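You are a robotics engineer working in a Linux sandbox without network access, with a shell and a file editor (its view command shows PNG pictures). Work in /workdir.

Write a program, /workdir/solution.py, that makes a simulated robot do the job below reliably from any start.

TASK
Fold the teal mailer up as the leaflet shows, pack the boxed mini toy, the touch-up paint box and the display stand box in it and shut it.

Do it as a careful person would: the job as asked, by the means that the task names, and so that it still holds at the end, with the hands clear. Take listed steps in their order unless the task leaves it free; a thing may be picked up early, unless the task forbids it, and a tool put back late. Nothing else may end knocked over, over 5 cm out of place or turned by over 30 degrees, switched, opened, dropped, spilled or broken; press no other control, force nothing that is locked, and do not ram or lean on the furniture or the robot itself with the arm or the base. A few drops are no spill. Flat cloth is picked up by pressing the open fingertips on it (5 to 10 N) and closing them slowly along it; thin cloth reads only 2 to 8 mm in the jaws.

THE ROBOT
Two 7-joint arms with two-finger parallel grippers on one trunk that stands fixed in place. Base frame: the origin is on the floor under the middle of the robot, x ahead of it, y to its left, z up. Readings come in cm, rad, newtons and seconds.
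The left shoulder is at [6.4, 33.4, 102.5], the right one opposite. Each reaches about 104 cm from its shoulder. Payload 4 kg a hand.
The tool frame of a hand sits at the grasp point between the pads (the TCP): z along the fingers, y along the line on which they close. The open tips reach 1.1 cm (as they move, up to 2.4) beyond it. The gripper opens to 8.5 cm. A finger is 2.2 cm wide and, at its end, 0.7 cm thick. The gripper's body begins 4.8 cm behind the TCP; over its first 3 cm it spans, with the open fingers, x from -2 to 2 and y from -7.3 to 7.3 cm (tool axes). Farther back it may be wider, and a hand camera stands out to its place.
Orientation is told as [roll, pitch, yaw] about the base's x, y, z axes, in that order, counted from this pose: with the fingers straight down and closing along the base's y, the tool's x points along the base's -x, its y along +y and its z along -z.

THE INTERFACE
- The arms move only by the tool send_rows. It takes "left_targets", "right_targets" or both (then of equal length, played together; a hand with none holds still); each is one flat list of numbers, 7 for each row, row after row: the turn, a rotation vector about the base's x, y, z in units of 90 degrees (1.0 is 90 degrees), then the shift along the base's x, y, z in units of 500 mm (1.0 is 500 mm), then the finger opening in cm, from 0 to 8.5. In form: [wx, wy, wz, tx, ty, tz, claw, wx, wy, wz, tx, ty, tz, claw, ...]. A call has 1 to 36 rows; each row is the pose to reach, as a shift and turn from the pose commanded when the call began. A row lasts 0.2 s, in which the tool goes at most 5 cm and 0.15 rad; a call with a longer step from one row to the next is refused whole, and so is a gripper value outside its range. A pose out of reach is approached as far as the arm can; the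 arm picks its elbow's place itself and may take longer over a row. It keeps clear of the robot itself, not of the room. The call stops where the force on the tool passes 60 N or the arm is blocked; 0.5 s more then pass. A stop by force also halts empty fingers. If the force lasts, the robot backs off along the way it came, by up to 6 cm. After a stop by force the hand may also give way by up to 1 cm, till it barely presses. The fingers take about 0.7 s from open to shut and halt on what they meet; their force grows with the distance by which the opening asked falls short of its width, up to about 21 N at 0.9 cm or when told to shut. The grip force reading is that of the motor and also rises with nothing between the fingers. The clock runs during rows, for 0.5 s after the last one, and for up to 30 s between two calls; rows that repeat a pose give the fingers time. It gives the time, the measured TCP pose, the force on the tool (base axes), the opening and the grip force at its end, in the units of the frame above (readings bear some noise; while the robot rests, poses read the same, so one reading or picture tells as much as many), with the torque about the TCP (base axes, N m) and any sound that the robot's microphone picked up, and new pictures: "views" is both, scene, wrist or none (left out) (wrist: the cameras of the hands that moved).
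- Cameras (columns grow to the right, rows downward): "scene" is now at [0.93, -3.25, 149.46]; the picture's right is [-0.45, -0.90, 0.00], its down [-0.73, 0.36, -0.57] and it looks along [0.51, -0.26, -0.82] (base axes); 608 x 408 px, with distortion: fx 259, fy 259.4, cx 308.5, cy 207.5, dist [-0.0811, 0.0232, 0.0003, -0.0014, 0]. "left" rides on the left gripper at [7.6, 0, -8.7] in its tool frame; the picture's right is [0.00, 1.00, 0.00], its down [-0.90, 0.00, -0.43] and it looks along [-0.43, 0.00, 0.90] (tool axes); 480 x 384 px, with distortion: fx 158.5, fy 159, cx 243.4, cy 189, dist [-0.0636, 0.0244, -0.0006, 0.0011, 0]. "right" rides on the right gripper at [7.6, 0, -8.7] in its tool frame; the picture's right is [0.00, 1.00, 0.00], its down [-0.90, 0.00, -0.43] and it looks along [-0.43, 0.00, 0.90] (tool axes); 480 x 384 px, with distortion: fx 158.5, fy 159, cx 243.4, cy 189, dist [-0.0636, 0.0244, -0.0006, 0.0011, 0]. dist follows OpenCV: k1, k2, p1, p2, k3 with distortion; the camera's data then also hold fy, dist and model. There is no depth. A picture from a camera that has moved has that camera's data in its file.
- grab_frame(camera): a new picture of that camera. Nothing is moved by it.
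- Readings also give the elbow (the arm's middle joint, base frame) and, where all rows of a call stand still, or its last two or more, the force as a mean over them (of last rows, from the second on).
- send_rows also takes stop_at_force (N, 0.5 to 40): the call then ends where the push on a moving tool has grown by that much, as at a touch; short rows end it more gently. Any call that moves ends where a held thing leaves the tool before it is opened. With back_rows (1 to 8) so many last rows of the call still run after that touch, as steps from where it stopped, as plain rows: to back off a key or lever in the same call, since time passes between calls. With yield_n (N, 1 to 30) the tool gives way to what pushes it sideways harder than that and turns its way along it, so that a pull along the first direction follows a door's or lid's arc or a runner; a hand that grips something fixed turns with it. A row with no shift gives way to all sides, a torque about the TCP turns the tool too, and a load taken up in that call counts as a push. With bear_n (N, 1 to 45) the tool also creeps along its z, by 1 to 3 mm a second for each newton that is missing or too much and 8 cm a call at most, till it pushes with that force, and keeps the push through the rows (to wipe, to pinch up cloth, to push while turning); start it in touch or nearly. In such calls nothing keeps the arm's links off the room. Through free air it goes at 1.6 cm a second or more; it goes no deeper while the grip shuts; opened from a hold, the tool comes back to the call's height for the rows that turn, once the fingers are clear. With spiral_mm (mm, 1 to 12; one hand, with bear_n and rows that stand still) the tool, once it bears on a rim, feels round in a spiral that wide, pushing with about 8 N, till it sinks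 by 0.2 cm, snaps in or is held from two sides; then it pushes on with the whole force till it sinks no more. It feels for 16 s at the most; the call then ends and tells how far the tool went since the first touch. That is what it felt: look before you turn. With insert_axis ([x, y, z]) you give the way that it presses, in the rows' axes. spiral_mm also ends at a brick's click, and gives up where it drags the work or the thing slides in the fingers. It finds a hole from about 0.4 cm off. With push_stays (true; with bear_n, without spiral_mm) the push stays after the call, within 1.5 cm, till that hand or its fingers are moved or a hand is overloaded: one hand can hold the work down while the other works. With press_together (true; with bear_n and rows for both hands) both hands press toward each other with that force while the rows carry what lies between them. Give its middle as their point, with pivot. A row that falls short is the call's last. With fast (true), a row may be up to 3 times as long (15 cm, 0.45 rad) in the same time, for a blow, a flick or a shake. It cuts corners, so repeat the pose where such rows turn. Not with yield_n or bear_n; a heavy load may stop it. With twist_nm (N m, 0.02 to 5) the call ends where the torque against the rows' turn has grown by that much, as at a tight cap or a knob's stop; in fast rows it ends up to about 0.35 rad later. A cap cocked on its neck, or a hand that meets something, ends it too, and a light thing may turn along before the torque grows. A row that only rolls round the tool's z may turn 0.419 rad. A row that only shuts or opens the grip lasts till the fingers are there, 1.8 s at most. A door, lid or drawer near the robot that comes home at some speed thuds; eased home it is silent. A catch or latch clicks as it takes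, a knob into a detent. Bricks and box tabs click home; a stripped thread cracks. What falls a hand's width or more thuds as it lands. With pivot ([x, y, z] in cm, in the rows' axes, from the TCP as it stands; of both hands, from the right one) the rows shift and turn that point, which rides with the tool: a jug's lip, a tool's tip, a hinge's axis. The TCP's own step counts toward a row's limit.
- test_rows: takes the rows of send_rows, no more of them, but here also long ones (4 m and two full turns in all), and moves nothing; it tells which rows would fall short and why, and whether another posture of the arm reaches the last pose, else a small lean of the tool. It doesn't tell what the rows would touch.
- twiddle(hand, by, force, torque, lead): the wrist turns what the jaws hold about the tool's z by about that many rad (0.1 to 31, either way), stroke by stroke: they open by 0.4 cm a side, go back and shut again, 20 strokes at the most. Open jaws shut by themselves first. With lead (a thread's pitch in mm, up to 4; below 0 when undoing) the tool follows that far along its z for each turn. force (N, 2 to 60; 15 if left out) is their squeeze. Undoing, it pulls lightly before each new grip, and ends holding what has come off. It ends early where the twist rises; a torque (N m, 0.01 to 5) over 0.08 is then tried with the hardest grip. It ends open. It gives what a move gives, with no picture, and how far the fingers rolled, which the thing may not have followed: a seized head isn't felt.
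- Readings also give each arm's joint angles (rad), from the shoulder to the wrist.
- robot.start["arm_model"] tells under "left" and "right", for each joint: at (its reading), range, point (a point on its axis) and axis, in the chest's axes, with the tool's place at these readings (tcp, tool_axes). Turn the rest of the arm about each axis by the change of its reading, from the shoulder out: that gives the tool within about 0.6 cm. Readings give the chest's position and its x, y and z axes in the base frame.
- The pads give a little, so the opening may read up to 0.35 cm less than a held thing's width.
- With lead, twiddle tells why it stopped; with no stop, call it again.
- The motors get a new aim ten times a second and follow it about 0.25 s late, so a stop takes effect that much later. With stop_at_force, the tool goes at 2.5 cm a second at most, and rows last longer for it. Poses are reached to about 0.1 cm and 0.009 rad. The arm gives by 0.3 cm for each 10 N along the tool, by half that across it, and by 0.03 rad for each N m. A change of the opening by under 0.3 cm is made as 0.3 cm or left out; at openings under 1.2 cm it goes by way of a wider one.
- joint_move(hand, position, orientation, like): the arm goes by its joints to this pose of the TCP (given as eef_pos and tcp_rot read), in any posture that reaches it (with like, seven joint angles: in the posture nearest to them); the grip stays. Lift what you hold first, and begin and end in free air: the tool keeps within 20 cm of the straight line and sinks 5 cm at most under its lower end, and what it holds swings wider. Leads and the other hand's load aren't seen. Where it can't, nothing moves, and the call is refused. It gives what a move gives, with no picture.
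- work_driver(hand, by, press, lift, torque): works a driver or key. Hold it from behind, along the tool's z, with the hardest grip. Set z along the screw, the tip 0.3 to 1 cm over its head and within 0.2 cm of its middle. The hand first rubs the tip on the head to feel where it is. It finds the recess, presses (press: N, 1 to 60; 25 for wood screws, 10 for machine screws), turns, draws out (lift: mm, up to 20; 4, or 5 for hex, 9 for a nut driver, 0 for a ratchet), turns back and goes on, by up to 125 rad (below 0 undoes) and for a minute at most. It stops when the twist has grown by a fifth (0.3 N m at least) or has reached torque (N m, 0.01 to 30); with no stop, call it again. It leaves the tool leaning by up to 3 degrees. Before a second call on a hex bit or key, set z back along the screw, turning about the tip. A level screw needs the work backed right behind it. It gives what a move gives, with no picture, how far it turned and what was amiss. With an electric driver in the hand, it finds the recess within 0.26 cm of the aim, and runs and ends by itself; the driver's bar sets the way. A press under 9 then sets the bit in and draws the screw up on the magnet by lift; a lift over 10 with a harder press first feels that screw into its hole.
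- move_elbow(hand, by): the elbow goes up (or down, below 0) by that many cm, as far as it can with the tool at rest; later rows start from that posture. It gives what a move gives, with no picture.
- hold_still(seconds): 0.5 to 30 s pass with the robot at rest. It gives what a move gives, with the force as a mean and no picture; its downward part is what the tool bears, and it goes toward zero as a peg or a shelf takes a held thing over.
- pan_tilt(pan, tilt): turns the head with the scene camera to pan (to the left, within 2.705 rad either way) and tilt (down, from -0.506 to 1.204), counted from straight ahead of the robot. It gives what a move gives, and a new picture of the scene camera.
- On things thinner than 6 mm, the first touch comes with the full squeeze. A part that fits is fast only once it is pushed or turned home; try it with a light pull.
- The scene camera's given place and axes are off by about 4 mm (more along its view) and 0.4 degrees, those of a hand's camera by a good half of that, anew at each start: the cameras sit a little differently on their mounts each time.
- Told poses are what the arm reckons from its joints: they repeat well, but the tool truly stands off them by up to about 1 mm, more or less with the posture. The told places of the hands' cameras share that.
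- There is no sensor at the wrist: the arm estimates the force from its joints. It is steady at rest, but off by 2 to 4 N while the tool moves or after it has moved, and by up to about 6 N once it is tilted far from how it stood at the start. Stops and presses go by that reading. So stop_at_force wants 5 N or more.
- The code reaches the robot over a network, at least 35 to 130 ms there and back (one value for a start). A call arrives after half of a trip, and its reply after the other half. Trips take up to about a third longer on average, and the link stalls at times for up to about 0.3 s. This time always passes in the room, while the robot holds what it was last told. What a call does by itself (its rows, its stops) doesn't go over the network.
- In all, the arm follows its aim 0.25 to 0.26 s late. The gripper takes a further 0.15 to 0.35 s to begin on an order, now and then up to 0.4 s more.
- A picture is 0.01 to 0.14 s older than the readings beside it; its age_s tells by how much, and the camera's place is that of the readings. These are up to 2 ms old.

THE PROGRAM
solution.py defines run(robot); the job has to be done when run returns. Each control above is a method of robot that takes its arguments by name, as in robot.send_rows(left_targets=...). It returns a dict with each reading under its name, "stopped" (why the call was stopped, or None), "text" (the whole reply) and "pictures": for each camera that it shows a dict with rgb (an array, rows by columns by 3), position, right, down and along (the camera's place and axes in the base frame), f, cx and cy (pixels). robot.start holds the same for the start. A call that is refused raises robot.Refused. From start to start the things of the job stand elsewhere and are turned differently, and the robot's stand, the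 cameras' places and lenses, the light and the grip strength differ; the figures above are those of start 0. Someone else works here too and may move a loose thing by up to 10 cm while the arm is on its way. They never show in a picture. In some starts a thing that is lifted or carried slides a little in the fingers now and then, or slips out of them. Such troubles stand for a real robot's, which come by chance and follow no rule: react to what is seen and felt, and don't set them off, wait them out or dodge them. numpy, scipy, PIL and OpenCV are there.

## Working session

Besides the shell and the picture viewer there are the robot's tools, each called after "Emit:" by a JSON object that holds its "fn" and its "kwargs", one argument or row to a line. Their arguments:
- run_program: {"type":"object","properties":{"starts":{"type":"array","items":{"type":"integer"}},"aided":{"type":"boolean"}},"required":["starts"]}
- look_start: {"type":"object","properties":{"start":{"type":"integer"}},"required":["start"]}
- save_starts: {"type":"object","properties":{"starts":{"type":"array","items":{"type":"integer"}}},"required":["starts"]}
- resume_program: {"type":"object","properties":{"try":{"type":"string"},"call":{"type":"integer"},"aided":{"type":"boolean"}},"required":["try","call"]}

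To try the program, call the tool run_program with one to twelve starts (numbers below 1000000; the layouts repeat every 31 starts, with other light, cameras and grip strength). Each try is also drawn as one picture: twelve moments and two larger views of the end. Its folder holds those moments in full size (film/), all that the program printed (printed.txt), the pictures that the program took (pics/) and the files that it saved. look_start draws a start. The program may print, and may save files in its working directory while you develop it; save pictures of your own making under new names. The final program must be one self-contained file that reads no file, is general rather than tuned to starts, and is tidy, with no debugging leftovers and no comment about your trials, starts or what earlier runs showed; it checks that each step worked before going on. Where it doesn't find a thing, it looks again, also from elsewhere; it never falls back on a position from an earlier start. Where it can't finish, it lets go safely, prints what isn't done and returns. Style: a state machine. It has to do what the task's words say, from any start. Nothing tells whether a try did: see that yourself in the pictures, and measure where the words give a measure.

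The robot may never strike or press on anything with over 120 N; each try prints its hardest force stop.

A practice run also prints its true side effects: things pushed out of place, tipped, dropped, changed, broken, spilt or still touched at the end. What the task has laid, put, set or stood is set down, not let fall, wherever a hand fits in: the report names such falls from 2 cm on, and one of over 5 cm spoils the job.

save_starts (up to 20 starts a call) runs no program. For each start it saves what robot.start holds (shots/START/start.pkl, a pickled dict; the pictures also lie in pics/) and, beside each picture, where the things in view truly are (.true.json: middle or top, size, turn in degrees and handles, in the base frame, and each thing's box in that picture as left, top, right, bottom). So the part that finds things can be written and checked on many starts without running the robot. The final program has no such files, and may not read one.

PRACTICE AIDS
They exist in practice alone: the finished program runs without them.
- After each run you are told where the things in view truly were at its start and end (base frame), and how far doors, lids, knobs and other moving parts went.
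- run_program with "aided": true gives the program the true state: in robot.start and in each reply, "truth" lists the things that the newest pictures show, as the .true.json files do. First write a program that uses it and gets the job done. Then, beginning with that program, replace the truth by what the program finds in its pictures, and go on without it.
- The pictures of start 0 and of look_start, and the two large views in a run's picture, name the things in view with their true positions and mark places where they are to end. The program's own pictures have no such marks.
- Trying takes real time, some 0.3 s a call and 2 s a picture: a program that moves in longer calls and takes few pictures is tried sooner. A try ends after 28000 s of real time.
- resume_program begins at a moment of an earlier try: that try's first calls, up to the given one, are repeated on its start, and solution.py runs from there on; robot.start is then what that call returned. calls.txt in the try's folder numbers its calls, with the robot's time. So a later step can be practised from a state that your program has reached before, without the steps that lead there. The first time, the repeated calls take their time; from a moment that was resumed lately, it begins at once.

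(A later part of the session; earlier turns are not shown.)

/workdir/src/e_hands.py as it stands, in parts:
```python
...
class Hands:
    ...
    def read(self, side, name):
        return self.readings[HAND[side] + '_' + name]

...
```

```bash
cd /workdir && cat src/b_vision.py
```

```text
# ---------------------------------------------------------------- seeing

def swell(mask, radius):
    return cv2.dilate(mask.astype(np.uint8), np.ones((2 * radius + 1,) * 2, np.uint8)) > 0


def blobs(mask):
    """The connected parts of a mask, largest first."""
    _, labels, stats, _ = cv2.connectedComponentsWithStats(mask.astype(np.uint8))
    return [labels == i + 1 for i in np.argsort(-stats[1:, cv2.CC_STAT_AREA])[:12]]


def shrink(mask, radius):
    return ~swell(~mask, radius)


def enclosed(mask):
    """A mask with its narrow gaps closed and its holes filled."""
    closed = shrink(swell(mask, 2), 2).astype(np.uint8)
    rims = cv2.findContours(closed, cv2.RETR_EXTERNAL, cv2.CHAIN_APPROX_SIMPLE)[0]
    return cv2.drawContours(closed, rims, -1, 1, cv2.FILLED) > 0


class View:
    """A picture freed of distortion, with its camera and the part of it that the robot may hide."""

    def __init__(self, picture, robot_boxes, camera='scene', mount=np.zeros(6)):
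        self.K = vec((picture['f'], 0, picture['cx']), (0, picture.get('fy', picture['f']), picture['cy']), (0, 0, 1))
        self.camera, self.told = camera, (vec(picture['position']), vec(picture['right'], picture['down'], picture['along']))
        self.remount(mount)
        rgb = cv2.undistort(np.ascontiguousarray(picture['rgb'], np.uint8), self.K, vec(picture.get('dist', [0] * 5)))
        self.rgb = cv2.GaussianBlur(rgb.astype(np.float32), (0, 0), 0.6)
        self.hue, self.saturation, self.value = cv2.split(cv2.cvtColor(self.rgb / 255, cv2.COLOR_RGB2HSV))
        self.hidden = self.region(robot_boxes) | swell(self.value < 0.17, 1)

    def remount(self, mount):
        """Puts the camera off its told place by a shift and a turn, both in its own axes."""
        position, axes = self.told
        self.position, self.axes = position + mount[:3] @ axes, Rotation.from_rotvec(np.radians(mount[3:])).as_matrix() @ axes

    def project(self, points):
        local = (points - self.position) @ self.axes.T
        local[..., 2] = np.maximum(local[..., 2], 0.5)
        return (local @ self.K.T)[..., :2] / local[..., 2:]

    def lift(self, mask, height=0.0):
        """Where the pixels of a mask lie, if they show something at this height over the table."""
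        rays = np.c_[columns, rows, np.ones(len(rows))] @ np.linalg.inv(self.K).T @ self.axes
        rays = rays[rays[:, 2] < -0.1]
        return self.position + rays * ((TABLE_Z + height - self.position[2]) / rays[:, 2:])

    def region(self, solids):
        """The pixels that these convex solids, given by their corners, cover."""
        mask = np.zeros(self.value.shape, np.uint8)
        for corners in solids:
            if ((corners - self.position) @ self.axes[2]).min() > 1.5:
                cv2.fillConvexPoly(mask, cv2.convexHull(np.round(self.project(corners)).astype(np.int32)), 1)
        return mask > 0

    def teal(self):
        red, green, blue = cv2.split(self.rgb)
        return (green - red > 0.14 * (green + red) + 2) & (blue > red)

    def wood(self):
        return (self.hue > 22) & (self.hue < 44) & (self.saturation > 0.44) & (self.value > 0.4) & ~self.hidden

    def mailer_weights(self, leaflet=None, box=False):
        """For each pixel, from 1 (shows the mailer) through 0 (can't tell) to -1 (doesn't).
        Once the mailer is a box, its contents and the print on its lid don't speak against it."""
        teal = self.teal()
        shade = self.rgb[..., 1] - self.rgb[..., 0]
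        high, low = (f(shade, np.ones((5, 5), np.uint8)) for f in (cv2.dilate, cv2.erode))
        ramp = np.clip((2 * shade - high - low) / (high - low + 1) * 1.5, -1, 1)
        weights = np.where(swell(teal, 1) & swell(~teal, 2), ramp, 2.0 * teal - 1)
        weights[self.hidden & (weights < 0)] = 0
        if box:
            weights[shrink(enclosed(teal), 1) & (weights < 0)] = 0
        if leaflet is not None:
            weights[self.region([leaflet]) & (weights > 0)] *= 0.25
        return weights.astype(np.float32)

    def wood_colour(self):
        wood = self.wood()
        return (np.median(self.hue[wood]), np.median(self.saturation[wood])) if wood.sum() > 200 else (32, 0.57)

    def item_colour(self, name):
        """The pixels of an item's colour, which is judged against the wood of the table."""
        hue, saturation = self.wood_colour()
        if name == 'touch-up paint box':
            return (self.hue > 250) & (self.hue < 335) & (self.saturation > 0.2) & (self.value > 0.15)
        if name == 'display stand box':
            return (self.hue > hue + 6.5) & (self.hue < 66) & (self.saturation > saturation - 0.12) & (self.value > 0.3)
        redder = (self.saturation - saturation) / 0.2 + np.minimum((hue - self.hue) / 6, 1)
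        return (self.hue > 8) & (self.hue < hue - 1) & (redder > 0.95) & (self.value > 0.3)


class Match:
    """Scores outlines in space by how well they cover what a view shows of a thing."""

    def __init__(self, view, weights, around, zoom):
        self.view, self.zoom = view, zoom
        pixels, size = view.project(around), vec(weights.shape[::-1])
        self.corner = np.clip(pixels.min(axis=0) - 4, 0, size - 2).astype(int)
        end = np.clip(pixels.max(axis=0) + 4, self.corner + 2, size).astype(int)
        crop = weights[self.corner[1]:end[1], self.corner[0]:end[0]]
        self.weights = cv2.resize(crop, None, fx=zoom, fy=zoom, interpolation=cv2.INTER_LINEAR)

    def draw(self, outlines):
        mask = np.zeros(self.weights.shape, np.uint8)
        pixels = (self.view.project(np.vstack(outlines)) - self.corner + 0.5) * self.zoom - 0.5
        pixels = np.round(np.clip(pixels, -5000, 5000) * 16).astype(np.int32)
        for part in np.split(pixels, np.cumsum([len(o) for o in outlines])[:-1]):
            cv2.fillConvexPoly(mask, cv2.convexHull(part), 1, cv2.LINE_8, 4)
        return mask

    def score(self, outlines):
        mask = self.draw(outlines)
        return cv2.mean(self.weights, mask)[0] * cv2.countNonZero(mask) / self.zoom ** 2

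    def agreement(self, outlines):
        """Shared area over joint area of the outlines and the thing seen, and how much of them is in sight."""
        mask, seen = self.draw(outlines) > 0, self.weights > 0.1
        shared = (mask & seen).sum()
        wrong = (mask & (self.weights < -0.3)).sum() + (~mask & (self.weights > 0.3)).sum()
        return shared / max(1, shared + wrong), (mask & (np.abs(self.weights) > 0.1)).sum() / max(1, mask.sum())


def climb(score, start, steps, rounds=(1, 0.25)):
    """The values near the given ones that score best."""
    best, steps = vec(start), vec(steps)
    for size in rounds:
        simplex = np.vstack([np.zeros(len(best)), np.eye(len(best))]) * size
        best = best + steps * minimize(lambda x: -score(best + steps * x), simplex[0], method='Nelder-Mead',
                                       options=dict(initial_simplex=simplex, xatol=0.03, fatol=0.5,
                                                    maxfev=70 * len(best))).x
    return best


def mailer_outlines(frame, angles):
    return [frame.to_base(outline) for outline in fold(angles).values()]


def mailer_matches(views, frame, angles, leaflet, room, zoom):
    points = np.vstack(list(fold(angles).values()))
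    around = frame.to_base(box_corners(points.min(axis=0) - (room, room, 0), points.max(axis=0) + room))
    box = all(angles.get(('inner', s)) for s in SIDES)
    return [Match(view, view.mailer_weights(leaflet, box), around, zoom) for view in views]


def fit_mailer(matches, frame, angles, creases=(), fixed=False):
    """Refines the mailer's place, unless it is fixed, and the angles of the named creases."""
    def state(values):
        place = frame if fixed else Frame(*values[len(creases):])
        return place, {**angles, **dict(zip(creases, values))}

    def score(values):
        outlines = mailer_outlines(*state(values))
        return sum(m.score(outlines) for m in matches) - 0.5 * np.sum(((values - start) / steps) ** 2)

    start = vec([angles.get(c, 0) for c in creases] + [frame.x, frame.y, frame.yaw] * (not fixed))
    steps = vec([6] * len(creases) + [0.8, 0.8, 3] * (not fixed))
    return state(climb(score, start, steps))


def search_mailer(view, frames, angles, leaflet):
    """The best of many places for the mailer, refined."""
    matches = mailer_matches([view], frames[0], angles, leaflet, 35, 1)
    shape = list(fold(angles).values())
    ranked = sorted(frames, key=lambda f: -matches[0].score([f.to_base(o) for o in shape]))
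    fits = [fit_mailer(matches, frame, angles)[0] for frame in ranked[:3]]
    return max(fits, key=lambda f: matches[0].score(mailer_outlines(f, angles)))


def find_blank(view):
    """The flat blank's place, wherever it is in the view, or None."""
    parts = blobs(view.teal())
    if not parts or parts[0].sum() < 1500:
        return None
    x, y, _ = view.lift(parts[0]).mean(axis=0)
    frames = [Frame(x + dx, y + dy, yaw).moved(0, -4.5)
              for yaw in range(-180, 180, 10) for dx, dy in product((0, -4, 4), repeat=2)]
    frame = search_mailer(view, frames, {}, None)
    match = Match(view, np.minimum(view.mailer_weights(), 1.0 * swell(parts[0], 2)).astype(np.float32),
                  np.vstack(mailer_outlines(frame, {})), 1)
    fit, in_sight = match.agreement(mailer_outlines(frame, {}))
    return frame if fit > 0.8 and in_sight > 0.4 else None


def blank_rim():
    """Points along the outer edge of the flat blank, and the outward direction at each."""
    outlines, rim = [outline[:, :2].astype(np.float32) for outline in fold({}).values()], []
    for outline in outlines:
        for a, b in zip(outline, np.roll(outline, -1, axis=0)):
            outward = vec(b[1] - a[1], a[0] - b[0]) / length(b - a)
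            outward *= np.sign(outward @ (a - outline.mean(axis=0)))
            rim += [((*point, 0), (*outward, 0)) for point in np.linspace(a, b, int(length(b - a) / 0.7) + 2)[1:-1]
                    if max(cv2.pointPolygonTest(o, (point + outward).tolist(), True) for o in outlines) < -0.8]
    return vec(rim).transpose(1, 0, 2)


def trace_rim(view, frame, points, outward):
    """The rim's points that a view shows, the pixels where it shows them and the outward direction there."""
    facing = ((frame.from_base(view.position) - points) * outward).sum(axis=1) > 0
    points = points + np.outer(~facing, (0, 0, 2 * HALF_CARD))
    pixels, beyond, along = (view.project(frame.to_base(points + 0.2 * way)) for way in (0, outward, outward @ rz(90)))
    across = (along - pixels)[:, ::-1] * (1, -1) / length(along - pixels)[:, None]
    across *= np.sign((across * (beyond - pixels)).sum(axis=1))[:, None]
    line = (pixels[:, None] + np.linspace(-4, 4, 17)[:, None] * across[:, None]).astype(np.float32)
    shade, teal, hidden = (cv2.remap(layer.astype(np.float32), line, None, cv2.INTER_LINEAR, borderValue=1) for layer in (
        view.rgb[..., 1] - view.rgb[..., 0], view.teal(), view.hidden | (view.value == 0)))
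    good = (teal[:, :2].min(axis=1) == 1) & (teal[:, -2:].max(axis=1) == 0) & (hidden.max(axis=1) == 0)
    inner, outer = shade[good, :2].mean(axis=1, keepdims=True), shade[good, -2:].mean(axis=1, keepdims=True)
    offset = np.clip((shade[good] - outer) / (inner - outer), 0, 1).sum(axis=1, keepdims=True) / 2 - 4.25
    return points[good], pixels[good] + offset * across[good], across[good]


def tune_cameras(views, frame):
    """How each camera really sits on its mount, and where the flat blank is, from all views of it together."""
    rim, doubt = blank_rim(), np.outer((1, 0.6, 0.6), (0.4, 0.4, 0.7, 0.4, 0.4, 0.4))

    def settle(values):
        mounts = dict(zip(CAMERAS, values[4:].reshape(3, 6) * doubt))
        for view in views:
            view.remount(mounts[view.camera])
        return mounts, frame.moved(*values[:3])

    def errors(values):
        place = settle(values)[1]
        return np.concatenate([values[3:]] + [
            np.tanh(((view.project(place.to_base(points)) - pixels) * across).sum(axis=1) + 0.3 * values[3])
            for view, (points, pixels, across) in zip(views, traces)])
    found = np.zeros(22)
    for _ in range(4):
        traces = [trace_rim(view, settle(found)[1], *rim) for view in views]
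        found = least_squares(errors, found, max_nfev=8).x
    return settle(found)


class Table:
    """The wooden table and the leaflet on it, in a frame at its front left corner."""

    THICKNESS = 2.5
    LEAFLET_WIDTH, LEAFLET_DEPTH, LEAFLET_HEIGHT, LEAFLET_LEAN = 42, 15.5, 28.5, 17

    def __init__(self, view, blank):
        near = swell(view.region(mailer_outlines(blank, {})), 4)
        wood = swell(shrink(view.wood(), 1), 1)
        parts = [part for part in blobs(wood) if (part & near).any()]
        if not parts:
            raise Trouble('the table is not in sight')
        points = view.lift(np.any(parts, axis=0))
        points = points[length(points - blank.origin) < 65]
        self.frame = Frame(0, 0, self.heading(points, blank.yaw))
        local, eye = self.frame.from_base(points), self.frame.from_base(view.position)
        low, high = np.percentile(local, (0.1, 99.9), axis=0)
        low += np.maximum(low - eye, 0) * self.THICKNESS / eye[2]
        high -= np.maximum(eye - high, 0) * self.THICKNESS / eye[2]
        self.frame = self.frame.moved(*low[:2])
        self.width, self.depth = (high - low)[:2]
        self.find_leaflet(view)

    @staticmethod
    def heading(points, near):
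        """The heading for which the most of the table's outline runs along the front and the sides."""
        hull = cv2.convexHull(points[:, :2].astype(np.float32))[:, 0]
        rim = np.vstack([np.linspace(a, b, int(length(b - a) * 2) + 1) for a, b in zip(hull, np.roll(hull, -1, 0))])

        def support(yaw):
            x, y = (rim @ rz(yaw)[:2, :2]).T
            return np.exp(-np.min([x - x.min(), x.max() - x, y - y.min(), y.max() - y], axis=0)).sum()
        return max(near + np.arange(-45, 45, 0.5), key=support)

    def find_leaflet(self, view):
        """The leaflet is a board that leans back; it shows white where the table would show wood."""
        def board(x, foot, height):
            return self.frame.to_base([(x + end * self.LEAFLET_WIDTH / 2, foot + along * sin(self.LEAFLET_LEAN),
                                        along * cos(self.LEAFLET_LEAN)) for end in SIDES for along in (0, height)])

        def score(values):
            return match.score([board(*values, self.LEAFLET_HEIGHT)]) - 2 * abs(values[0] - self.width / 2) - 2 * values[1]
        wood = view.wood()
        white = (view.saturation < 0.33) & (view.value > 0.8 * np.median(view.value[wood])) & ~view.hidden
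        top = self.frame.to_base(box_corners((0, 0, 0), (self.width, self.depth, 0)))
        match = Match(view, ((1.0 * white - wood) * view.region([top])).astype(np.float32), top, 2)
        start = max(product(self.width / 2 + np.arange(-6, 7, 2), self.depth * np.arange(0.6, 0.9, 0.02)), key=score)
        self.leaflet_x, self.leaflet_foot = climb(score, start, (1, 1))
        self.leaflet = board(self.leaflet_x, self.leaflet_foot - 1, self.LEAFLET_HEIGHT + 2)

    def inside(self, points):
        """How far points lie inside the table's free top."""
        x, y, _ = np.moveaxis(self.frame.from_base(points), -1, 0)
        return np.min([x, self.width - x, y, self.leaflet_foot + 8 - y], axis=0)

    def gap(self, points):
        """How far points are from the leaflet and from the wall behind the table."""
        x, y, z = np.moveaxis(self.frame.from_base(points) - (self.leaflet_x, self.leaflet_foot, 0), -1, 0)
        outside = np.stack([np.abs(x) - self.LEAFLET_WIDTH / 2, z * sin(self.LEAFLET_LEAN) - y * cos(self.LEAFLET_LEAN),
                            z - self.LEAFLET_HEIGHT], axis=-1)
        return np.minimum(box_distance(outside, -100, 0), self.LEAFLET_DEPTH - y) - 0.7


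Found = namedtuple('Found', 'frame size quality in_sight close_up', defaults=[False])


def item_patches(view, name, allowed, height):
    """The parts of a view that may show an item. Print and glare cut its colour up, so patches that lie
    close are taken together, both without and with the pale spots that touch them."""
    colour, span = shrink(swell(view.item_colour(name), 1), 1), length(vec(ITEMS[name]))
    pale = (view.saturation < view.wood_colour()[1] - 0.1) & ~view.teal()
    labellings = [cv2.connectedComponents((colour | (pale & (view.value > least))).astype(np.uint8))[1]
                  for least in (0.85, 0.7, 0.4)]
    patches = [(patch, view.lift(patch, height)) for patch in blobs(colour)]
    patches = [(patch, points.mean(axis=0)) for patch, points in patches if len(points) > 15]
    patches = [(patch, middle) for patch, middle in patches if allowed(middle)]
    for first, middle in patches:
        joined = np.any([patch for patch, other in patches
                         if length(other - middle) < 0.55 * ITEMS[name][1] and patch.sum() > 0.12 * first.sum()], axis=0)
        yield joined
        for labels in labellings:
            grown = np.isin(labels, labels[joined])
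            if 1.03 < grown.sum() / joined.sum() < 15 and length(view.lift(grown, height) - middle).max() < 1.3 * span:
                joined = grown
                yield joined


def find_item(view, name, allowed, floor=0.0):
    """Where an item lies in a view, flat or on its side, among the places that pass the test 'allowed'; or None."""
    (width, depth, height), hidden, results = ITEMS[name], view.hidden | swell(view.teal(), 1), []
    for patch in item_patches(view, name, allowed, floor + height / 2):
        x, y, _ = view.lift(patch, floor + height / 2).mean(axis=0)
        solid = np.zeros(patch.shape, np.uint8)
        cv2.fillConvexPoly(solid, cv2.convexHull(cv2.findNonZero(patch.astype(np.uint8))), 1)
        weights = cv2.GaussianBlur(np.where(hidden, solid, 2.0 * solid - 1).astype(np.float32), (0, 0), 0.7)
        match = Match(view, weights, Frame(x, y, 0).to_base(box_corners((-8, -8, 0), (8, 8, 6))), 3)
        for size, doubt in (((width, depth, height), 1), ((height, depth, width), 0.85)):
            corners = item_corners(size) + (0, 0, floor)

            def outline(values):
                blur = np.clip(values[3], -0.15, 0.35) * np.sign(corners - corners.mean(axis=0))
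                return [Frame(*values[:3]).to_base(corners + blur)]

            def score(values):
                return match.score(outline(values))
            best = climb(score, max(((x, y, yaw, 0.1) for yaw in range(0, 180, 10)), key=score), (0.6, 0.6, 10, 0.15))
            fit, in_sight = match.agreement(outline(best))
            results.append(Found(Frame(*best[:3]), size, fit * doubt, in_sight))
    best = max(results, key=lambda found: found.quality * found.in_sight, default=None)
    return best if best and best.quality > 0.55 else None


def fit_top(view, found):
    """Refines an item's place, seen from close by, by the edges of its top, which shade and glare don't shift."""
    corners = item_corners(found.size)[[1, 3, 7, 5]]
    edges = list(zip(corners, np.roll(corners, -1, axis=0)))
    rim = vec([np.linspace(a, b, 24)[2:-2] for a, b in edges])
    outward = vec([(a + b) * (1, 1, 0) / length((a + b)[:2]) for a, b in edges])[:, None]

    def score(values):
        pixels = (view.project(found.frame.moved(*values).to_base(rim + way * outward)) for way in (-0.13, 0.13))
        inner, outer = (cv2.remap(view.rgb, p.astype(np.float32), None, cv2.INTER_LINEAR) for p in pixels)
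        return 10 * np.sqrt(length(inner - outer)).sum()
    shifts = np.linspace(-0.75, 0.75, 11)
    start = max(product(shifts, shifts, range(-12, 13, 3)), key=score)
    return found._replace(frame=found.frame.moved(*climb(score, start, (0.1, 0.1, 1.5))))
```

```bash
cd /workdir && cat smoke.py; echo ------; cat mockjob.py; echo ------; cat mock2.py; echo -----; cat dev_tail.py; echo ----; cat res.py; cat mall.sh; cat build.sh; cat ed.py; cat t2.py
```

```text
# offline smoke test with the real vision code on crude rendered pictures:  python3 smoke.py N
exec(open('mock2.py').read().split("exec(compile(open('mockjob.py')")[0])
COL={'boxed mini toy':(215,110,35),'touch-up paint box':(120,60,160),'display stand box':(215,190,60)}
def grab_frame(s,camera):
    j=s.job;pic=dict(s.start['pictures'][camera]);pic['dist']=[0]*5
    if camera!='scene':
        p,R=s.cmd[camera];pic.update(position=p+R@(7.6,0,-8.7),right=R@(0,1,0),down=R@(-.902,0,-.432),along=R@(-.432,0,.902))
    v=View(pic,[]);img=np.full(pic['rgb'].shape,110,np.uint8);t=s.table
    def draw(P,c):
        P=np.vstack([np.linspace(a,b,12) for a in P for b in P]);P=P[(P-v.position)@v.axes[2]>2]
        if len(P)>2: cv2.fillConvexPoly(img,cv2.convexHull((np.clip(v.project(P),-4000,4000)*16).astype(np.int32)),c,cv2.LINE_AA,4)
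    draw(t.frame.to_base(box_corners((0,0,-2.5),(t.width,t.depth,0))),(200,148,86));draw(t.leaflet,(235,235,235))
    L=[(o,(30,140,150)) for o in mailer_outlines(*s.world())]+[(f.to_base(item_corners(ITEMS[k])),COL[k]) for k,f in s.items.items()]
    for o,c in sorted(L,key=lambda e:-length(e[0].mean(0)-v.position)): draw(o,c)
    pic['rgb']=img;return {'pictures':{camera:pic}}
Robot.grab_frame=grab_frame
class SJob(Job):
    def look(s):
        s.robot.now=s.frame if s.state!='survey' else s.robot.now[0],{**s.robot.now[1],**{k:v for k,v in s.angles.items()},'rocked':0};return Job.look(s)
    def pick(s,name,grasp):
        s.picking=name;Job.pick(s,name,grasp);s.picking=None;s.held=name;del s.robot.items[name]
    def put_down(s,*a,**k):
        if s.carried:
            g=s.carried;side=g.side;p=s.hands.sent[side];s.robot.items[s.held]=Frame(*p.p[:2],unaim(p.R)[0]-unaim(square(g.pose).R)[0])
        return Job.put_down(s,*a,**k)
    def lock(s,side):
        Job.lock(s,side);return True
def main(n):
    r=Robot(n);j=r.job=SJob(r);j.hands=MHands(r);j.note=[];m=r.T['teal mailer'];r.now=Frame(*m['centre'][:2],m['yaw']),{}
    r.world=lambda:r.now;r.items={k:Frame(*r.T[k]['centre'][:2],r.T[k]['yaw']) for k in ITEMS}
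    r.table=Table(View(r.start['pictures']['scene'],j.hands.solids()),r.now[0]);t0=time.time()
    j.run();print(n,f'calls {r.n} cpu {time.time()-t0:.0f}s',dict(j.tries))
for n in sys.argv[1:]: main(int(n))
------
class MJob(Job):
    def view(s,camera='scene'): return None
    def survey(s):
        m=s.robot.T['teal mailer'];s.frame=Frame(*m['centre'][:2],m['yaw']);pic=s.robot.start['pictures']['scene']
        V=[View(s.robot.start['pictures'][c],s.hands.solids(),c) for c in CAMERAS];tune_cameras(V,s.frame)
        s.table=Table(V[0],s.frame);s.planner=Planner(s.hands.arms,s.table)
        s.true={k:Found(Frame(*s.robot.T[k]['centre'][:2],s.robot.T[k]['yaw']),ITEMS[k],1,1) for k in ITEMS};s.first=dict(s.true),s.frame;s.places=[]
        s.look();s.find_items(None);return 'clear the way'
    def look(s):
        if s.angles.get('rocked'): s.settle()
        s.stand_by()
    def check_unmoved(s): pass
    def is_packed(s,name,v): return name in s.packed
    def find_items(s,v,needed=0): s.items={k:f for k,f in s.true.items() if k not in s.packed}
    def pick(s,name,grasp):
        global find_item,fit_top
        fit_top=lambda v,f:f
        find_item=lambda *a,**k:s.true[name]
        s.picking=name;Job.pick(s,name,grasp);s.picking=None
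    def park(s,name,*a):
        ok=Job.park(s,name,*a);s.note.append(('park ' if ok else 'NOPARK ')+name.split()[-2]+('*' if s.state=='pack' else ''))
        if ok: s.true[name]=s.items[name]
        elif s.state=='pack': s.tries['pack']=99
        return ok
    def roll(s,side):
        Job.roll(s,side)
    def lock(s,side):
        Job.lock(s,side);return True
    def front_wall(s):
        s.edge=s.frame;s.er=max(s.planner.room_for(front_work,x,s.frame.origin,s.frame.yaw)[0] for x in SIDES);r=Job.front_wall(s)
        if r: s.note.append('edge(%.0f %.0f %.0f)r%.1f'%(s.frame.x,s.frame.y,s.frame.yaw,s.er))
        return r
    def carry_mailer(s,p):
        for k,c in s.outlines_of_items().items():
            if s.planner.in_the_way(s.frame,p,c) and s.state=='work place': s.note.append('HIT '+k.split()[-2])
        s.places.append(p);s.note.append('carry(%.0f %.0f %.0f)r%.1f/%.1f'%(p.x,p.y,p.yaw,s.planner.wall_room(p.origin,p.yaw)[0],s.planner.lid_room(p.origin,p.yaw)[0]));Job.carry_mailer(s,p)
------
# offline kinematic run of the job with ideal vision/physics:  python3 mock2.py 0 1 2 ...
import sys,pickle,json,time,glob,numpy as np
np.set_printoptions(suppress=True,linewidth=200,precision=1)
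for f in sorted(glob.glob('src/[a-f]_*.py')): exec(compile(open(f).read(),f,'exec'))
def start(n):
    st=pickle.load(open(f'shots/{n}/start.pkl','rb'));T={}
    for c in['scene','left','right']:
        for t in json.load(open(f'shots/{n}/pics/000_{c}.true.json'))['things']: T[t['name']]=t
    return st,T
quiet=print
class Robot:
    class Refused(Exception): pass
    def __init__(s,n):
        s.start,s.T=start(n);s.s=dict(s.start,text='');s.arm={h:Arm(s.start,h) for h in HAND.values()};s.n=0;s.rows=0;s.warn={}
        s.cmd={h:(vec(s.start[h+'_eef_pos']),tool_axes(s.start[h+'_tcp_rot'])) for h in s.arm}
    def hand(s,h):
        p,R=s.cmd[h];w=min(8.5,s.s[h+'_gripper_width']);return Pose(p+R[:,2]*tip_length(w),R,w)
    def tell(s,kind,val):
        import traceback
        who='>'.join(x.name for x in traceback.extract_stack()[:-2] if x.name not in('run','<module>','go','move','main','grip') and x.filename!='mockjob.py')[:60]
        k=(who,kind);s.warn[k]=min(s.warn.get(k,99),val)
    def send_rows(s,**k):
        s.n+=1;c0=dict(s.cmd);rows={h:vec(k[h+'_targets']).reshape(-1,7) for h in s.arm if h+'_targets' in k}
        import traceback
        free=any(x.name in('travel','make_way') for x in traceback.extract_stack());job=s.job
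        sc=job.scenery(getattr(job,'picking',None)) if free and job.frame else None
        for h,r in rows.items():
            d=np.diff(np.vstack([np.zeros(7),r]),axis=0)
            if length(d[:,3:6]).max()*50>5: s.tell('STEP',0)
        for i in range(len(next(iter(rows.values())))):
            s.rows+=1
            for h,r in rows.items():
                p,R=c0[h];x=r[i];s.cmd[h]=p+x[3:6]*50,Rotation.from_rotvec(x[:3]*np.pi/2).as_matrix()@R;s.s[h+'_gripper_width']=x[6]
                q,e=s.arm[h].inverse(s.hand(h),s.s[h+'_joint angles']);s.s[h+'_joint angles']=q
                s.s[h+'_eef_pos']=s.cmd[h][0];s.s[h+'_tcp_rot']=Rotation.from_matrix(s.cmd[h][1]@READING_AXES).as_euler('xyz')
                if e>6e-3: s.tell(h[0]+' ik',-e*30)
                for j in(0,2,4,6):
                    if abs(q[j])>3.03: s.tell(h[0]+f' j{j+1}',3.05-abs(q[j]))
                if job.table:
                    g=job.table.gap(hand_points(s.hand(h))).min()
                    if g<.5: s.tell(h[0]+' leaflet',g)
                    g=job.table.gap(s.arm[h].links(q)).min()-5.5
                    if g<.5: s.tell(h[0]+' arm-leaflet',g)
                if sc is not None:
                    g=hand_gap(s.hand(h),sc)
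                    if g<.15: s.tell(h[0]+' scenery',g)
            l,r=s.hand('left'),s.hand('right');a,b=(s.arm[h].links(s.s[h+'_joint angles']) for h in('left','right'))
            g=min(hand_gap(l,hand_points(r).reshape(-1,3)),hand_gap(l,b)-5.5,hand_gap(r,a)-5.5,length(a[:,None]-b).min()-11)
            if g<1: s.tell('hands',g)
        return dict(s.s)
    def __getattr__(s,n): return lambda **k: dict(s.s)
class MHands(Hands):
    def unwind(s,side,pose):
        h=HAND[side];s.robot.job.note.append('U'+h[0]);s.readings[h+'_joint angles']=s.robot.s[h+'_joint angles']=s.arms[side].inverse(s.robot.hand(h),s.arms[side].inverse(s.robot.hand(h),EASY_POSTURE)[0])[0]
    def force(s,side): return vec(0,0,20)
    def grip(s,side,w):
        Hands.grip(s,side,w);return w+.9 if w>1 else .3+.4*(s.sent[side].p[2]<76.5)
    def read(s,side,name):
        return 2 if name=='gripper_force' else Hands.read(s,side,name)
    def clasp(s,side,w):
        s.grip(side,w-.1);return True
exec(compile(open('mockjob.py').read(),'mockjob.py','exec'))
def main(n):
    r=Robot(n);j=r.job=MJob(r);j.hands=MHands(r);t0=time.time();j.note=[]
    j.run();print(n,f'calls {r.n} rows {r.rows} cpu {time.time()-t0:.0f}s',*j.note)
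    for kind in sorted({k[1] for k in r.warn}):
        w=sorted((v,k[0]) for k,v in r.warn.items() if k[1]==kind);print('     ',kind,'; '.join('%s %.1f'%(b,a) for a,b in w[:2]),f'+{len(w)-2}'*(len(w)>2))
    return j
if __name__=='__main__':
    for n in sys.argv[1:]: main(int(n))
-----


# ================================================================ DEVELOPMENT ONLY
import base64, pickle, time, traceback
RESUME = None
STOP_AT = None
#HOOK
LOG = open('log.txt', 'w')
def log(*a):
    print(*a, file=LOG, flush=True)
def f1(v, n=1):
    return '[' + ' '.join(f'{x:.{n}f}' for x in np.ravel(v)) + ']'
TRUE = {'front': 'front wall', 'back': 'back wall', 'lid': 'lid', 'flap': 'lid flap'}
for _s in SIDES:
    for _a, _b in (('front ear', 'front ear'), ('back ear', 'back ear'), ('outer', 'outer wall'), ('top', 'wall top'), ('inner', 'inner wall'), ('wing', 'lid wing')):
        TRUE[_a, _s] = HAND[_s] + ' ' + _b
def short(k):
    return k if isinstance(k, str) else ''.join(w[0] for w in k[0].split()) + 'RL'[k[1] < 0]
JOINTS = []
class Spy:
    def __init__(s, robot, n):
        s._r, s.start, s.Refused, s.n, s.truth, s.job, s.t = robot, robot.start, robot.Refused, n, {}, None, 0
        s.see(robot.start)
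    def see(s, r):
        s.t = r.get('time_s', s.t)
        for t in r.get('truth') or []:
            s.truth[t['name']] = dict(t, n=s.n)
    def __getattr__(s, name):
        f = getattr(s._r, name)
        def call(**k):
            who = '>'.join(x.name for x in traceback.extract_stack()[:-1] if x.name not in ('run', '<module>', 'wrapped', 'go', 'move') and x.filename == traceback.extract_stack()[-1].filename)
            try:
                r = f(**k)
            except s.Refused as e:
                log('   REFUSED', who, e); raise
            s.n += 1; s.see(r)
            if name != 'grab_frame':
                o = f'  {s.n} {who}'
                for h in HAND.values():
                    if h + '_targets' in k or name != 'send_rows':
                        R = tool_axes(r[h + '_tcp_rot']); w = r[h + '_gripper_width']; p = vec(r[h + '_eef_pos']) + R[:, 2] * tip_length(w)
                        fr = s.job.frame if s.job and s.job.frame else Frame(0, 0, 0)
                        o += f" {h[0]}{len(k.get(h + '_targets', [])) // 7} p{f1(fr.from_base(p))} F{f1(vec(r[h + '_contact_force']) @ fr.R, 0)} w{w:.2f}"
                        q = vec(r[h + '_joint angles'])
                        JOINTS.append((s.n, h, q))
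                        if (np.abs(q) > (2.9, 2.1, 2.9, 2.45, 2.9, 1.95, 2.9)).any(): o += ' Q' + f1(q)
                log(o, *([r['stopped']] if r['stopped'] else []), *[l for l in r['text'].splitlines() if l.startswith('heard')])
            return r
        return call
def report(job, spy):
    if not job.frame: return ''
    o = f'M({job.frame.x:.1f} {job.frame.y:.1f} {job.frame.yaw:.0f})'
    m = spy.truth.get('teal mailer')
    if m and m['n'] > spy.n - 6:
        o += f" err{f1((vec(job.frame.x, job.frame.y, 0) - (*m['centre'][:2], 0)) @ job.frame.R[:, :2])} {wrap(job.frame.yaw - m['yaw']):.1f}" + (f" tilt{m['tilt']}" if m['tilt'] else '')
    o += ' fit%.2f' % getattr(job, 'fit', 0)
    for k, name in TRUE.items():
        t = spy.truth.get('teal mailer ' + name) or (spy.truth.get('teal mailer tuck flap') if k == 'flap' else None)
        est = job.angles.get(k, 0); tr = t['now'] if t and t['n'] > spy.n - 6 else None
        if k in job.loose or (tr is not None and abs(tr - est) > 9):
            o += f' {short(k)}={est:.0f}' + (f'/{tr:.0f}' if tr is not None else '')
    for k, it in job.items.items():
        t = spy.truth.get(k)
        if t and t['n'] > spy.n - 6 and job.state in ('survey', 'clear the way', 'pack'):
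            o += f" {k.split()[-2]}{f1(it.frame.origin[:2] - t['centre'][:2])}{wrap(2 * (it.frame.yaw - t['yaw'])) / 2:.0f}"
    for k in job.packed:
        t = spy.truth.get(k)
        if t and m and job.state in ('pack', 'lid place'):
            o += f" {k.split()[-2]}@{f1(Frame(*m['centre'][:2], m['yaw']).from_base(t['centre']))}{wrap(2 * (t['yaw'] - m['yaw'])) / 2:.0f}"
    return o
def freeze(x):
    if isinstance(x, Frame): return ('#F', x.x, x.y, x.yaw)
    if isinstance(x, Table): return ('#T', freeze(x.__dict__))
    if isinstance(x, Pose): return ('#P', [freeze(v) for v in x])
    if isinstance(x, Found): return ('#I', [freeze(v) for v in x])
    if isinstance(x, Counter): return ('#C', dict(x))
    if isinstance(x, dict): return {k: freeze(v) for k, v in x.items()}
    if isinstance(x, list): return [freeze(v) for v in x]
    if isinstance(x, tuple): return tuple(freeze(v) for v in x)
    return x
def thaw(x):
    if isinstance(x, tuple) and x and isinstance(x[0], str) and x[0].startswith('#'):
        if x[0] == '#F': return Frame(*x[1:])
        if x[0] == '#C': return Counter(x[1])
        if x[0] == '#T':
            t = Table.__new__(Table); t.__dict__ = thaw(x[1]); return t
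        return {'#P': Pose, '#I': Found}[x[0]](*thaw(x[1]))
    if isinstance(x, dict): return {k: thaw(v) for k, v in x.items()}
    if isinstance(x, list): return [thaw(v) for v in x]
    if isinstance(x, tuple): return tuple(thaw(v) for v in x)
    return x
def tr(job, spy, tag='', keys=(), s=None):
    n = spy.n; get = lambda k: spy.truth.get('teal mailer ' + TRUE[k]) or spy.truth.get('teal mailer tuck flap' * (k == 'flap')) or {'n': -1}
    for c in CAMERAS:
        spy.grab_frame(camera=c)
        if all(get(k)['n'] > n for k in keys): break
    g = lambda k: get(k)['now'] if get(k)['n'] > n else np.nan
    m = spy.truth['teal mailer']; fr = Frame(*m['centre'][:2], m['yaw'])
    o = f'{tag:8s} {spy.n} d{f1(job.frame.from_base(fr.origin)[:2])}{wrap(fr.yaw - job.frame.yaw):.1f} ' + ' '.join(f'{short(k)}={g(k):.1f}' for k in keys)
    if m['tilt']: o += f" tilt{m['tilt']}"
    if s:
        a = np.cumsum([g((k, s)) for k in SHUT_SIDE]); tip = vec(9.3, .125) + sum(l * vec(cos(x), sin(x)) for l, x in zip((6.35, .65, 6.22), a))
        h = job.hands; o += f" tip{f1(tip, 2)} F{f1(h.force(s) @ job.frame.R, 0)} w{h.read(s, 'gripper_width'):.2f} clicks{h.clicks}"
    print(o); log(o)
class Halt(BaseException): pass
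def run(robot):
    memory = pickle.loads(base64.b64decode(RESUME)) if RESUME else None
    spy = Spy(robot, memory['n'] if memory else 0)
    if memory: spy.start = memory['start']
    job = spy.job = Job(spy); first = {k: v for k, v in spy.start.items() if k not in ('pictures', 'truth')}; saved = {}; t0 = time.time()
    if memory:
        job.__dict__.update(thaw(memory['job'])); job.tries[job.state] -= 1
        job.hands.sent, job.hands.readings, job.hands.clicks = thaw(memory['sent']), memory['readings'], memory['clicks']
        job.planner = Planner(job.hands.arms, job.table)
    if 'experiment' in globals():
        spy.n = AT_CALL; job.hands.readings = dict(robot.start)
        job.hands.sent = {s: job.hands.measured(s, (lambda w: 0 if w < 1.1 else min(w, 8.5))(job.hands.read(s, 'gripper_width'))) for s in SIDES}
        try: experiment(job, spy)
        except Exception: print(traceback.format_exc()[-700:])
        if not globals().get('GO_ON'): return
    trail = []
    def wrapper(name, f):
        def wrapped():
            saved[spy.n] = saved.get(spy.n) or dict(n=spy.n, start=first, sent=freeze(job.hands.sent), clicks=job.hands.clicks,
                readings={k: v for k, v in job.hands.readings.items() if k not in ('pictures', 'truth')},
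                job=freeze({k: v for k, v in job.__dict__.items() if k not in ('robot', 'hands', 'states', 'planner')}))
            pickle.dump(saved, open('ckpt.pkl', 'wb'))
            if name == STOP_AT: raise Halt
            n = spy.n
            try:
                return f()
            except Exception as e:
                log('!!', name, spy.n, repr(e)); raise
            finally:
                if spy.n > n:
                    log(f'== {name} {n}-{spy.n} t{spy.t:.0f}', report(job, spy)); trail.append(f'{name[:6]}{n}')
        return wrapped
    job.states = {k: wrapper(k, f) for k, f in job.states.items()}
    try:
        job.run()
    except Halt:
        pass
    except Exception:
        print(traceback.format_exc()[-700:]); log(traceback.format_exc())
    pickle.dump(JOINTS, open('joints.pkl', 'wb'))
    log('real %.0f s' % (time.time() - t0))
----
# python3 res.py RUN CALL [STOP_STATE|x:FILE] : builds solution.py for resume;  python3 res.py - [STOP] plain dev build
import sys,glob,pickle,base64,os
os.system('sh build.sh');s=open('solution.py').read();h=''
if sys.argv[1]!='-':
    d=(glob.glob(f'runs/{sys.argv[1]}')+glob.glob(f'runs/{sys.argv[1]}_*'))[0];c=pickle.load(open(glob.glob(d+'/**/ckpt.pkl',recursive=True)[0],'rb'));n=int(sys.argv[2]);m=c[max(k for k in c if k<=n)]
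    h=f"RESUME={base64.b64encode(pickle.dumps(m))!r}\nAT_CALL={n}\n";print(d,m['n'],m['job']['state']);rest=sys.argv[3:]
else: rest=sys.argv[2:]
for a in rest:
    h+=open(a[2:]).read()+'\n' if a.startswith('x:') else f'STOP_AT={a!r}\n'
open('solution.py','w').write(s.replace('#HOOK',h))
export OMP_NUM_THREADS=1 OPENBLAS_NUM_THREADS=1
echo $@ | tr ' ' '\n' | xargs -P2 -I{} sh -c 'python3 mock2.py {} > tmp/m_{} 2>&1'
for n in $@; do grep -v "^The mailer" tmp/m_$n | uniq | cut -c1-190; done
cat src/[a-f]_*.py > final.py
cat final.py dev_tail.py > solution.py
def sub(f,a,b,n=1):
    f=f if '/' in f or f.endswith('.py') else {'a':'src/a_geom.py','b':'src/b_vision.py','c':'src/c_moves.py','d':'src/d_plan.py','e':'src/e_hands.py','f':'src/f_job.py'}[f]
    s=open(f).read();assert a in s,(f,a);open(f,'w').write(s.replace(a,b,n))
def redo(f,head,new):
    """replace the def/class whose first line starts with head (with indentation) by new text"""
    f={'a':'src/a_geom.py','b':'src/b_vision.py','c':'src/c_moves.py','d':'src/d_plan.py','e':'src/e_hands.py','f':'src/f_job.py'}.get(f,f)
    L=open(f).read().split('\n');I=[i for i,l in enumerate(L) if l.startswith(head)];assert len(I)==1,(head,I)
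    i=I[0];ind=len(head)-len(head.lstrip());j=i+1
    while j<len(L) and (not L[j].strip() or len(L[j])-len(L[j].lstrip())>ind): j+=1
    while not L[j-1].strip(): j-=1
    if not new.strip():
        while j<len(L) and not L[j].strip(): j+=1
    L[i:j]=new.strip('\n').split('\n') if new.strip() else [];open(f,'w').write('\n'.join(L))
exec(open('mock2.py').read().split("if __name__")[0])
def setup(n):
    r=Robot(n);j=r.job=MJob(r);j.hands=MHands(r);j.note=[];j.look=lambda:0;j.survey();return j,j.planner
def parts(P,poses,fr):
    W=vec([fr.to_base(wrist_of(p)) for _,p in poses]);C=vec([fr.to_base(p.p+p.R@(5,0,-12)) for _,p in poses]);S=vec([s for s,_ in poses])
    o=dict(leaf=min(P.table.gap(W).min(),P.table.gap(C).min())-6,trunk=box_distance(W[:,:2],*TRUNK).min(),all=P.room(poses,fr.origin,fr.yaw)[0])
    for s in set(S): d=length(W[S==s]-P.arms[s].shoulder);o['near%d'%s]=d.min()-REACH[0];o['far%d'%s]=REACH[1]-d.max()
    return ' '.join(f'{k}={v:.1f}' for k,v in o.items() if v<4 or k=='all')
if __name__=='__main__':
    j,P=setup(11)
    for dy in (0,10,20):
      for side in SIDES:
        R=[]
        for slide in range(-30,31,2):
            st=Frame(j.frame.x,j.frame.y,j.frame.yaw+dy);sh=P.table.frame.R@(slide,-P.short_of_edge(st,side)-.6,0);fr=Frame(st.x+sh[0],st.y+sh[1],st.yaw)
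            R.append((P.room_for(front_work,side,fr.origin,fr.yaw)[0],slide,fr))
        r,sl,fr=max(R,key=lambda x:x[0]);print(dy,side,sl,fr.origin[:2],parts(P,front_work(side),fr),'| slide0',parts(P,front_work(side),R[15][2]))
    j,P=setup(19);t=P.table;O=t.frame.to_base(list(product(np.arange(6,60,1.5),np.arange(5,36,1.5),[0])))
    for tag,rest in (('base',[]),('14',[(14.8,0),(-14.8,0)]),('16',[(16.8,0),(-16.8,0)]),('left',[(-19.8,0)]),('both',[(19.8,0),(-19.8,0)])):
        R=[]
        for yaw in range(-130,40,5):
            r=np.min([P.room_for(wall_work,0,O,yaw),P.either(back_work,O,yaw),2*P.support(list(product((-9.3,9.3),(-6.2,6.2)))+rest,O,yaw)-3],axis=0);R.append((r.max(),Frame(*O[r.argmax(),:2],yaw)))
        r,fr=max(R,key=lambda x:x[0]);print(tag,'%.1f'%r,fr.origin[:2],fr.yaw,parts(P,wall_work(),fr),'back',[round(P.room_for(back_work,s,fr.origin,fr.yaw)[0],1) for s in SIDES])
    R=[(P.lid_room(O,yaw).max(),O[P.lid_room(O,yaw).argmax()],yaw) for yaw in range(-130,40,5)];print('lid',max(R,key=lambda x:x[0]))
```

```bash
cd /workdir && sed -i 's/unaim(square(g.pose).R)/unaim(g.pose.R)/' smoke.py && python3 - <<'E'
import re
s=open('smoke.py').read()
print(s.count('MHands'))
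E
time OMP_NUM_THREADS=1 python3 smoke.py 4 2>&1 | tail -20
```

```text
1
The mailer is folded, packed and shut.
4 calls 244 cpu 65s {'survey': 1, 'clear the way': 2, 'overhang': 2, 'back crease': 2, 'front wall': 2, 'work place': 2, 'back wall': 2, 'ears': 3, 'side walls': 3, 'pack': 4, 'lid place': 1, 'wings': 3, 'flap': 2, 'shut': 2}
real	1m6.117s
user	1m5.489s
sys	0m1.193s
```

```bash
cd /workdir && python3 res.py -
```

```text
(no output)
```

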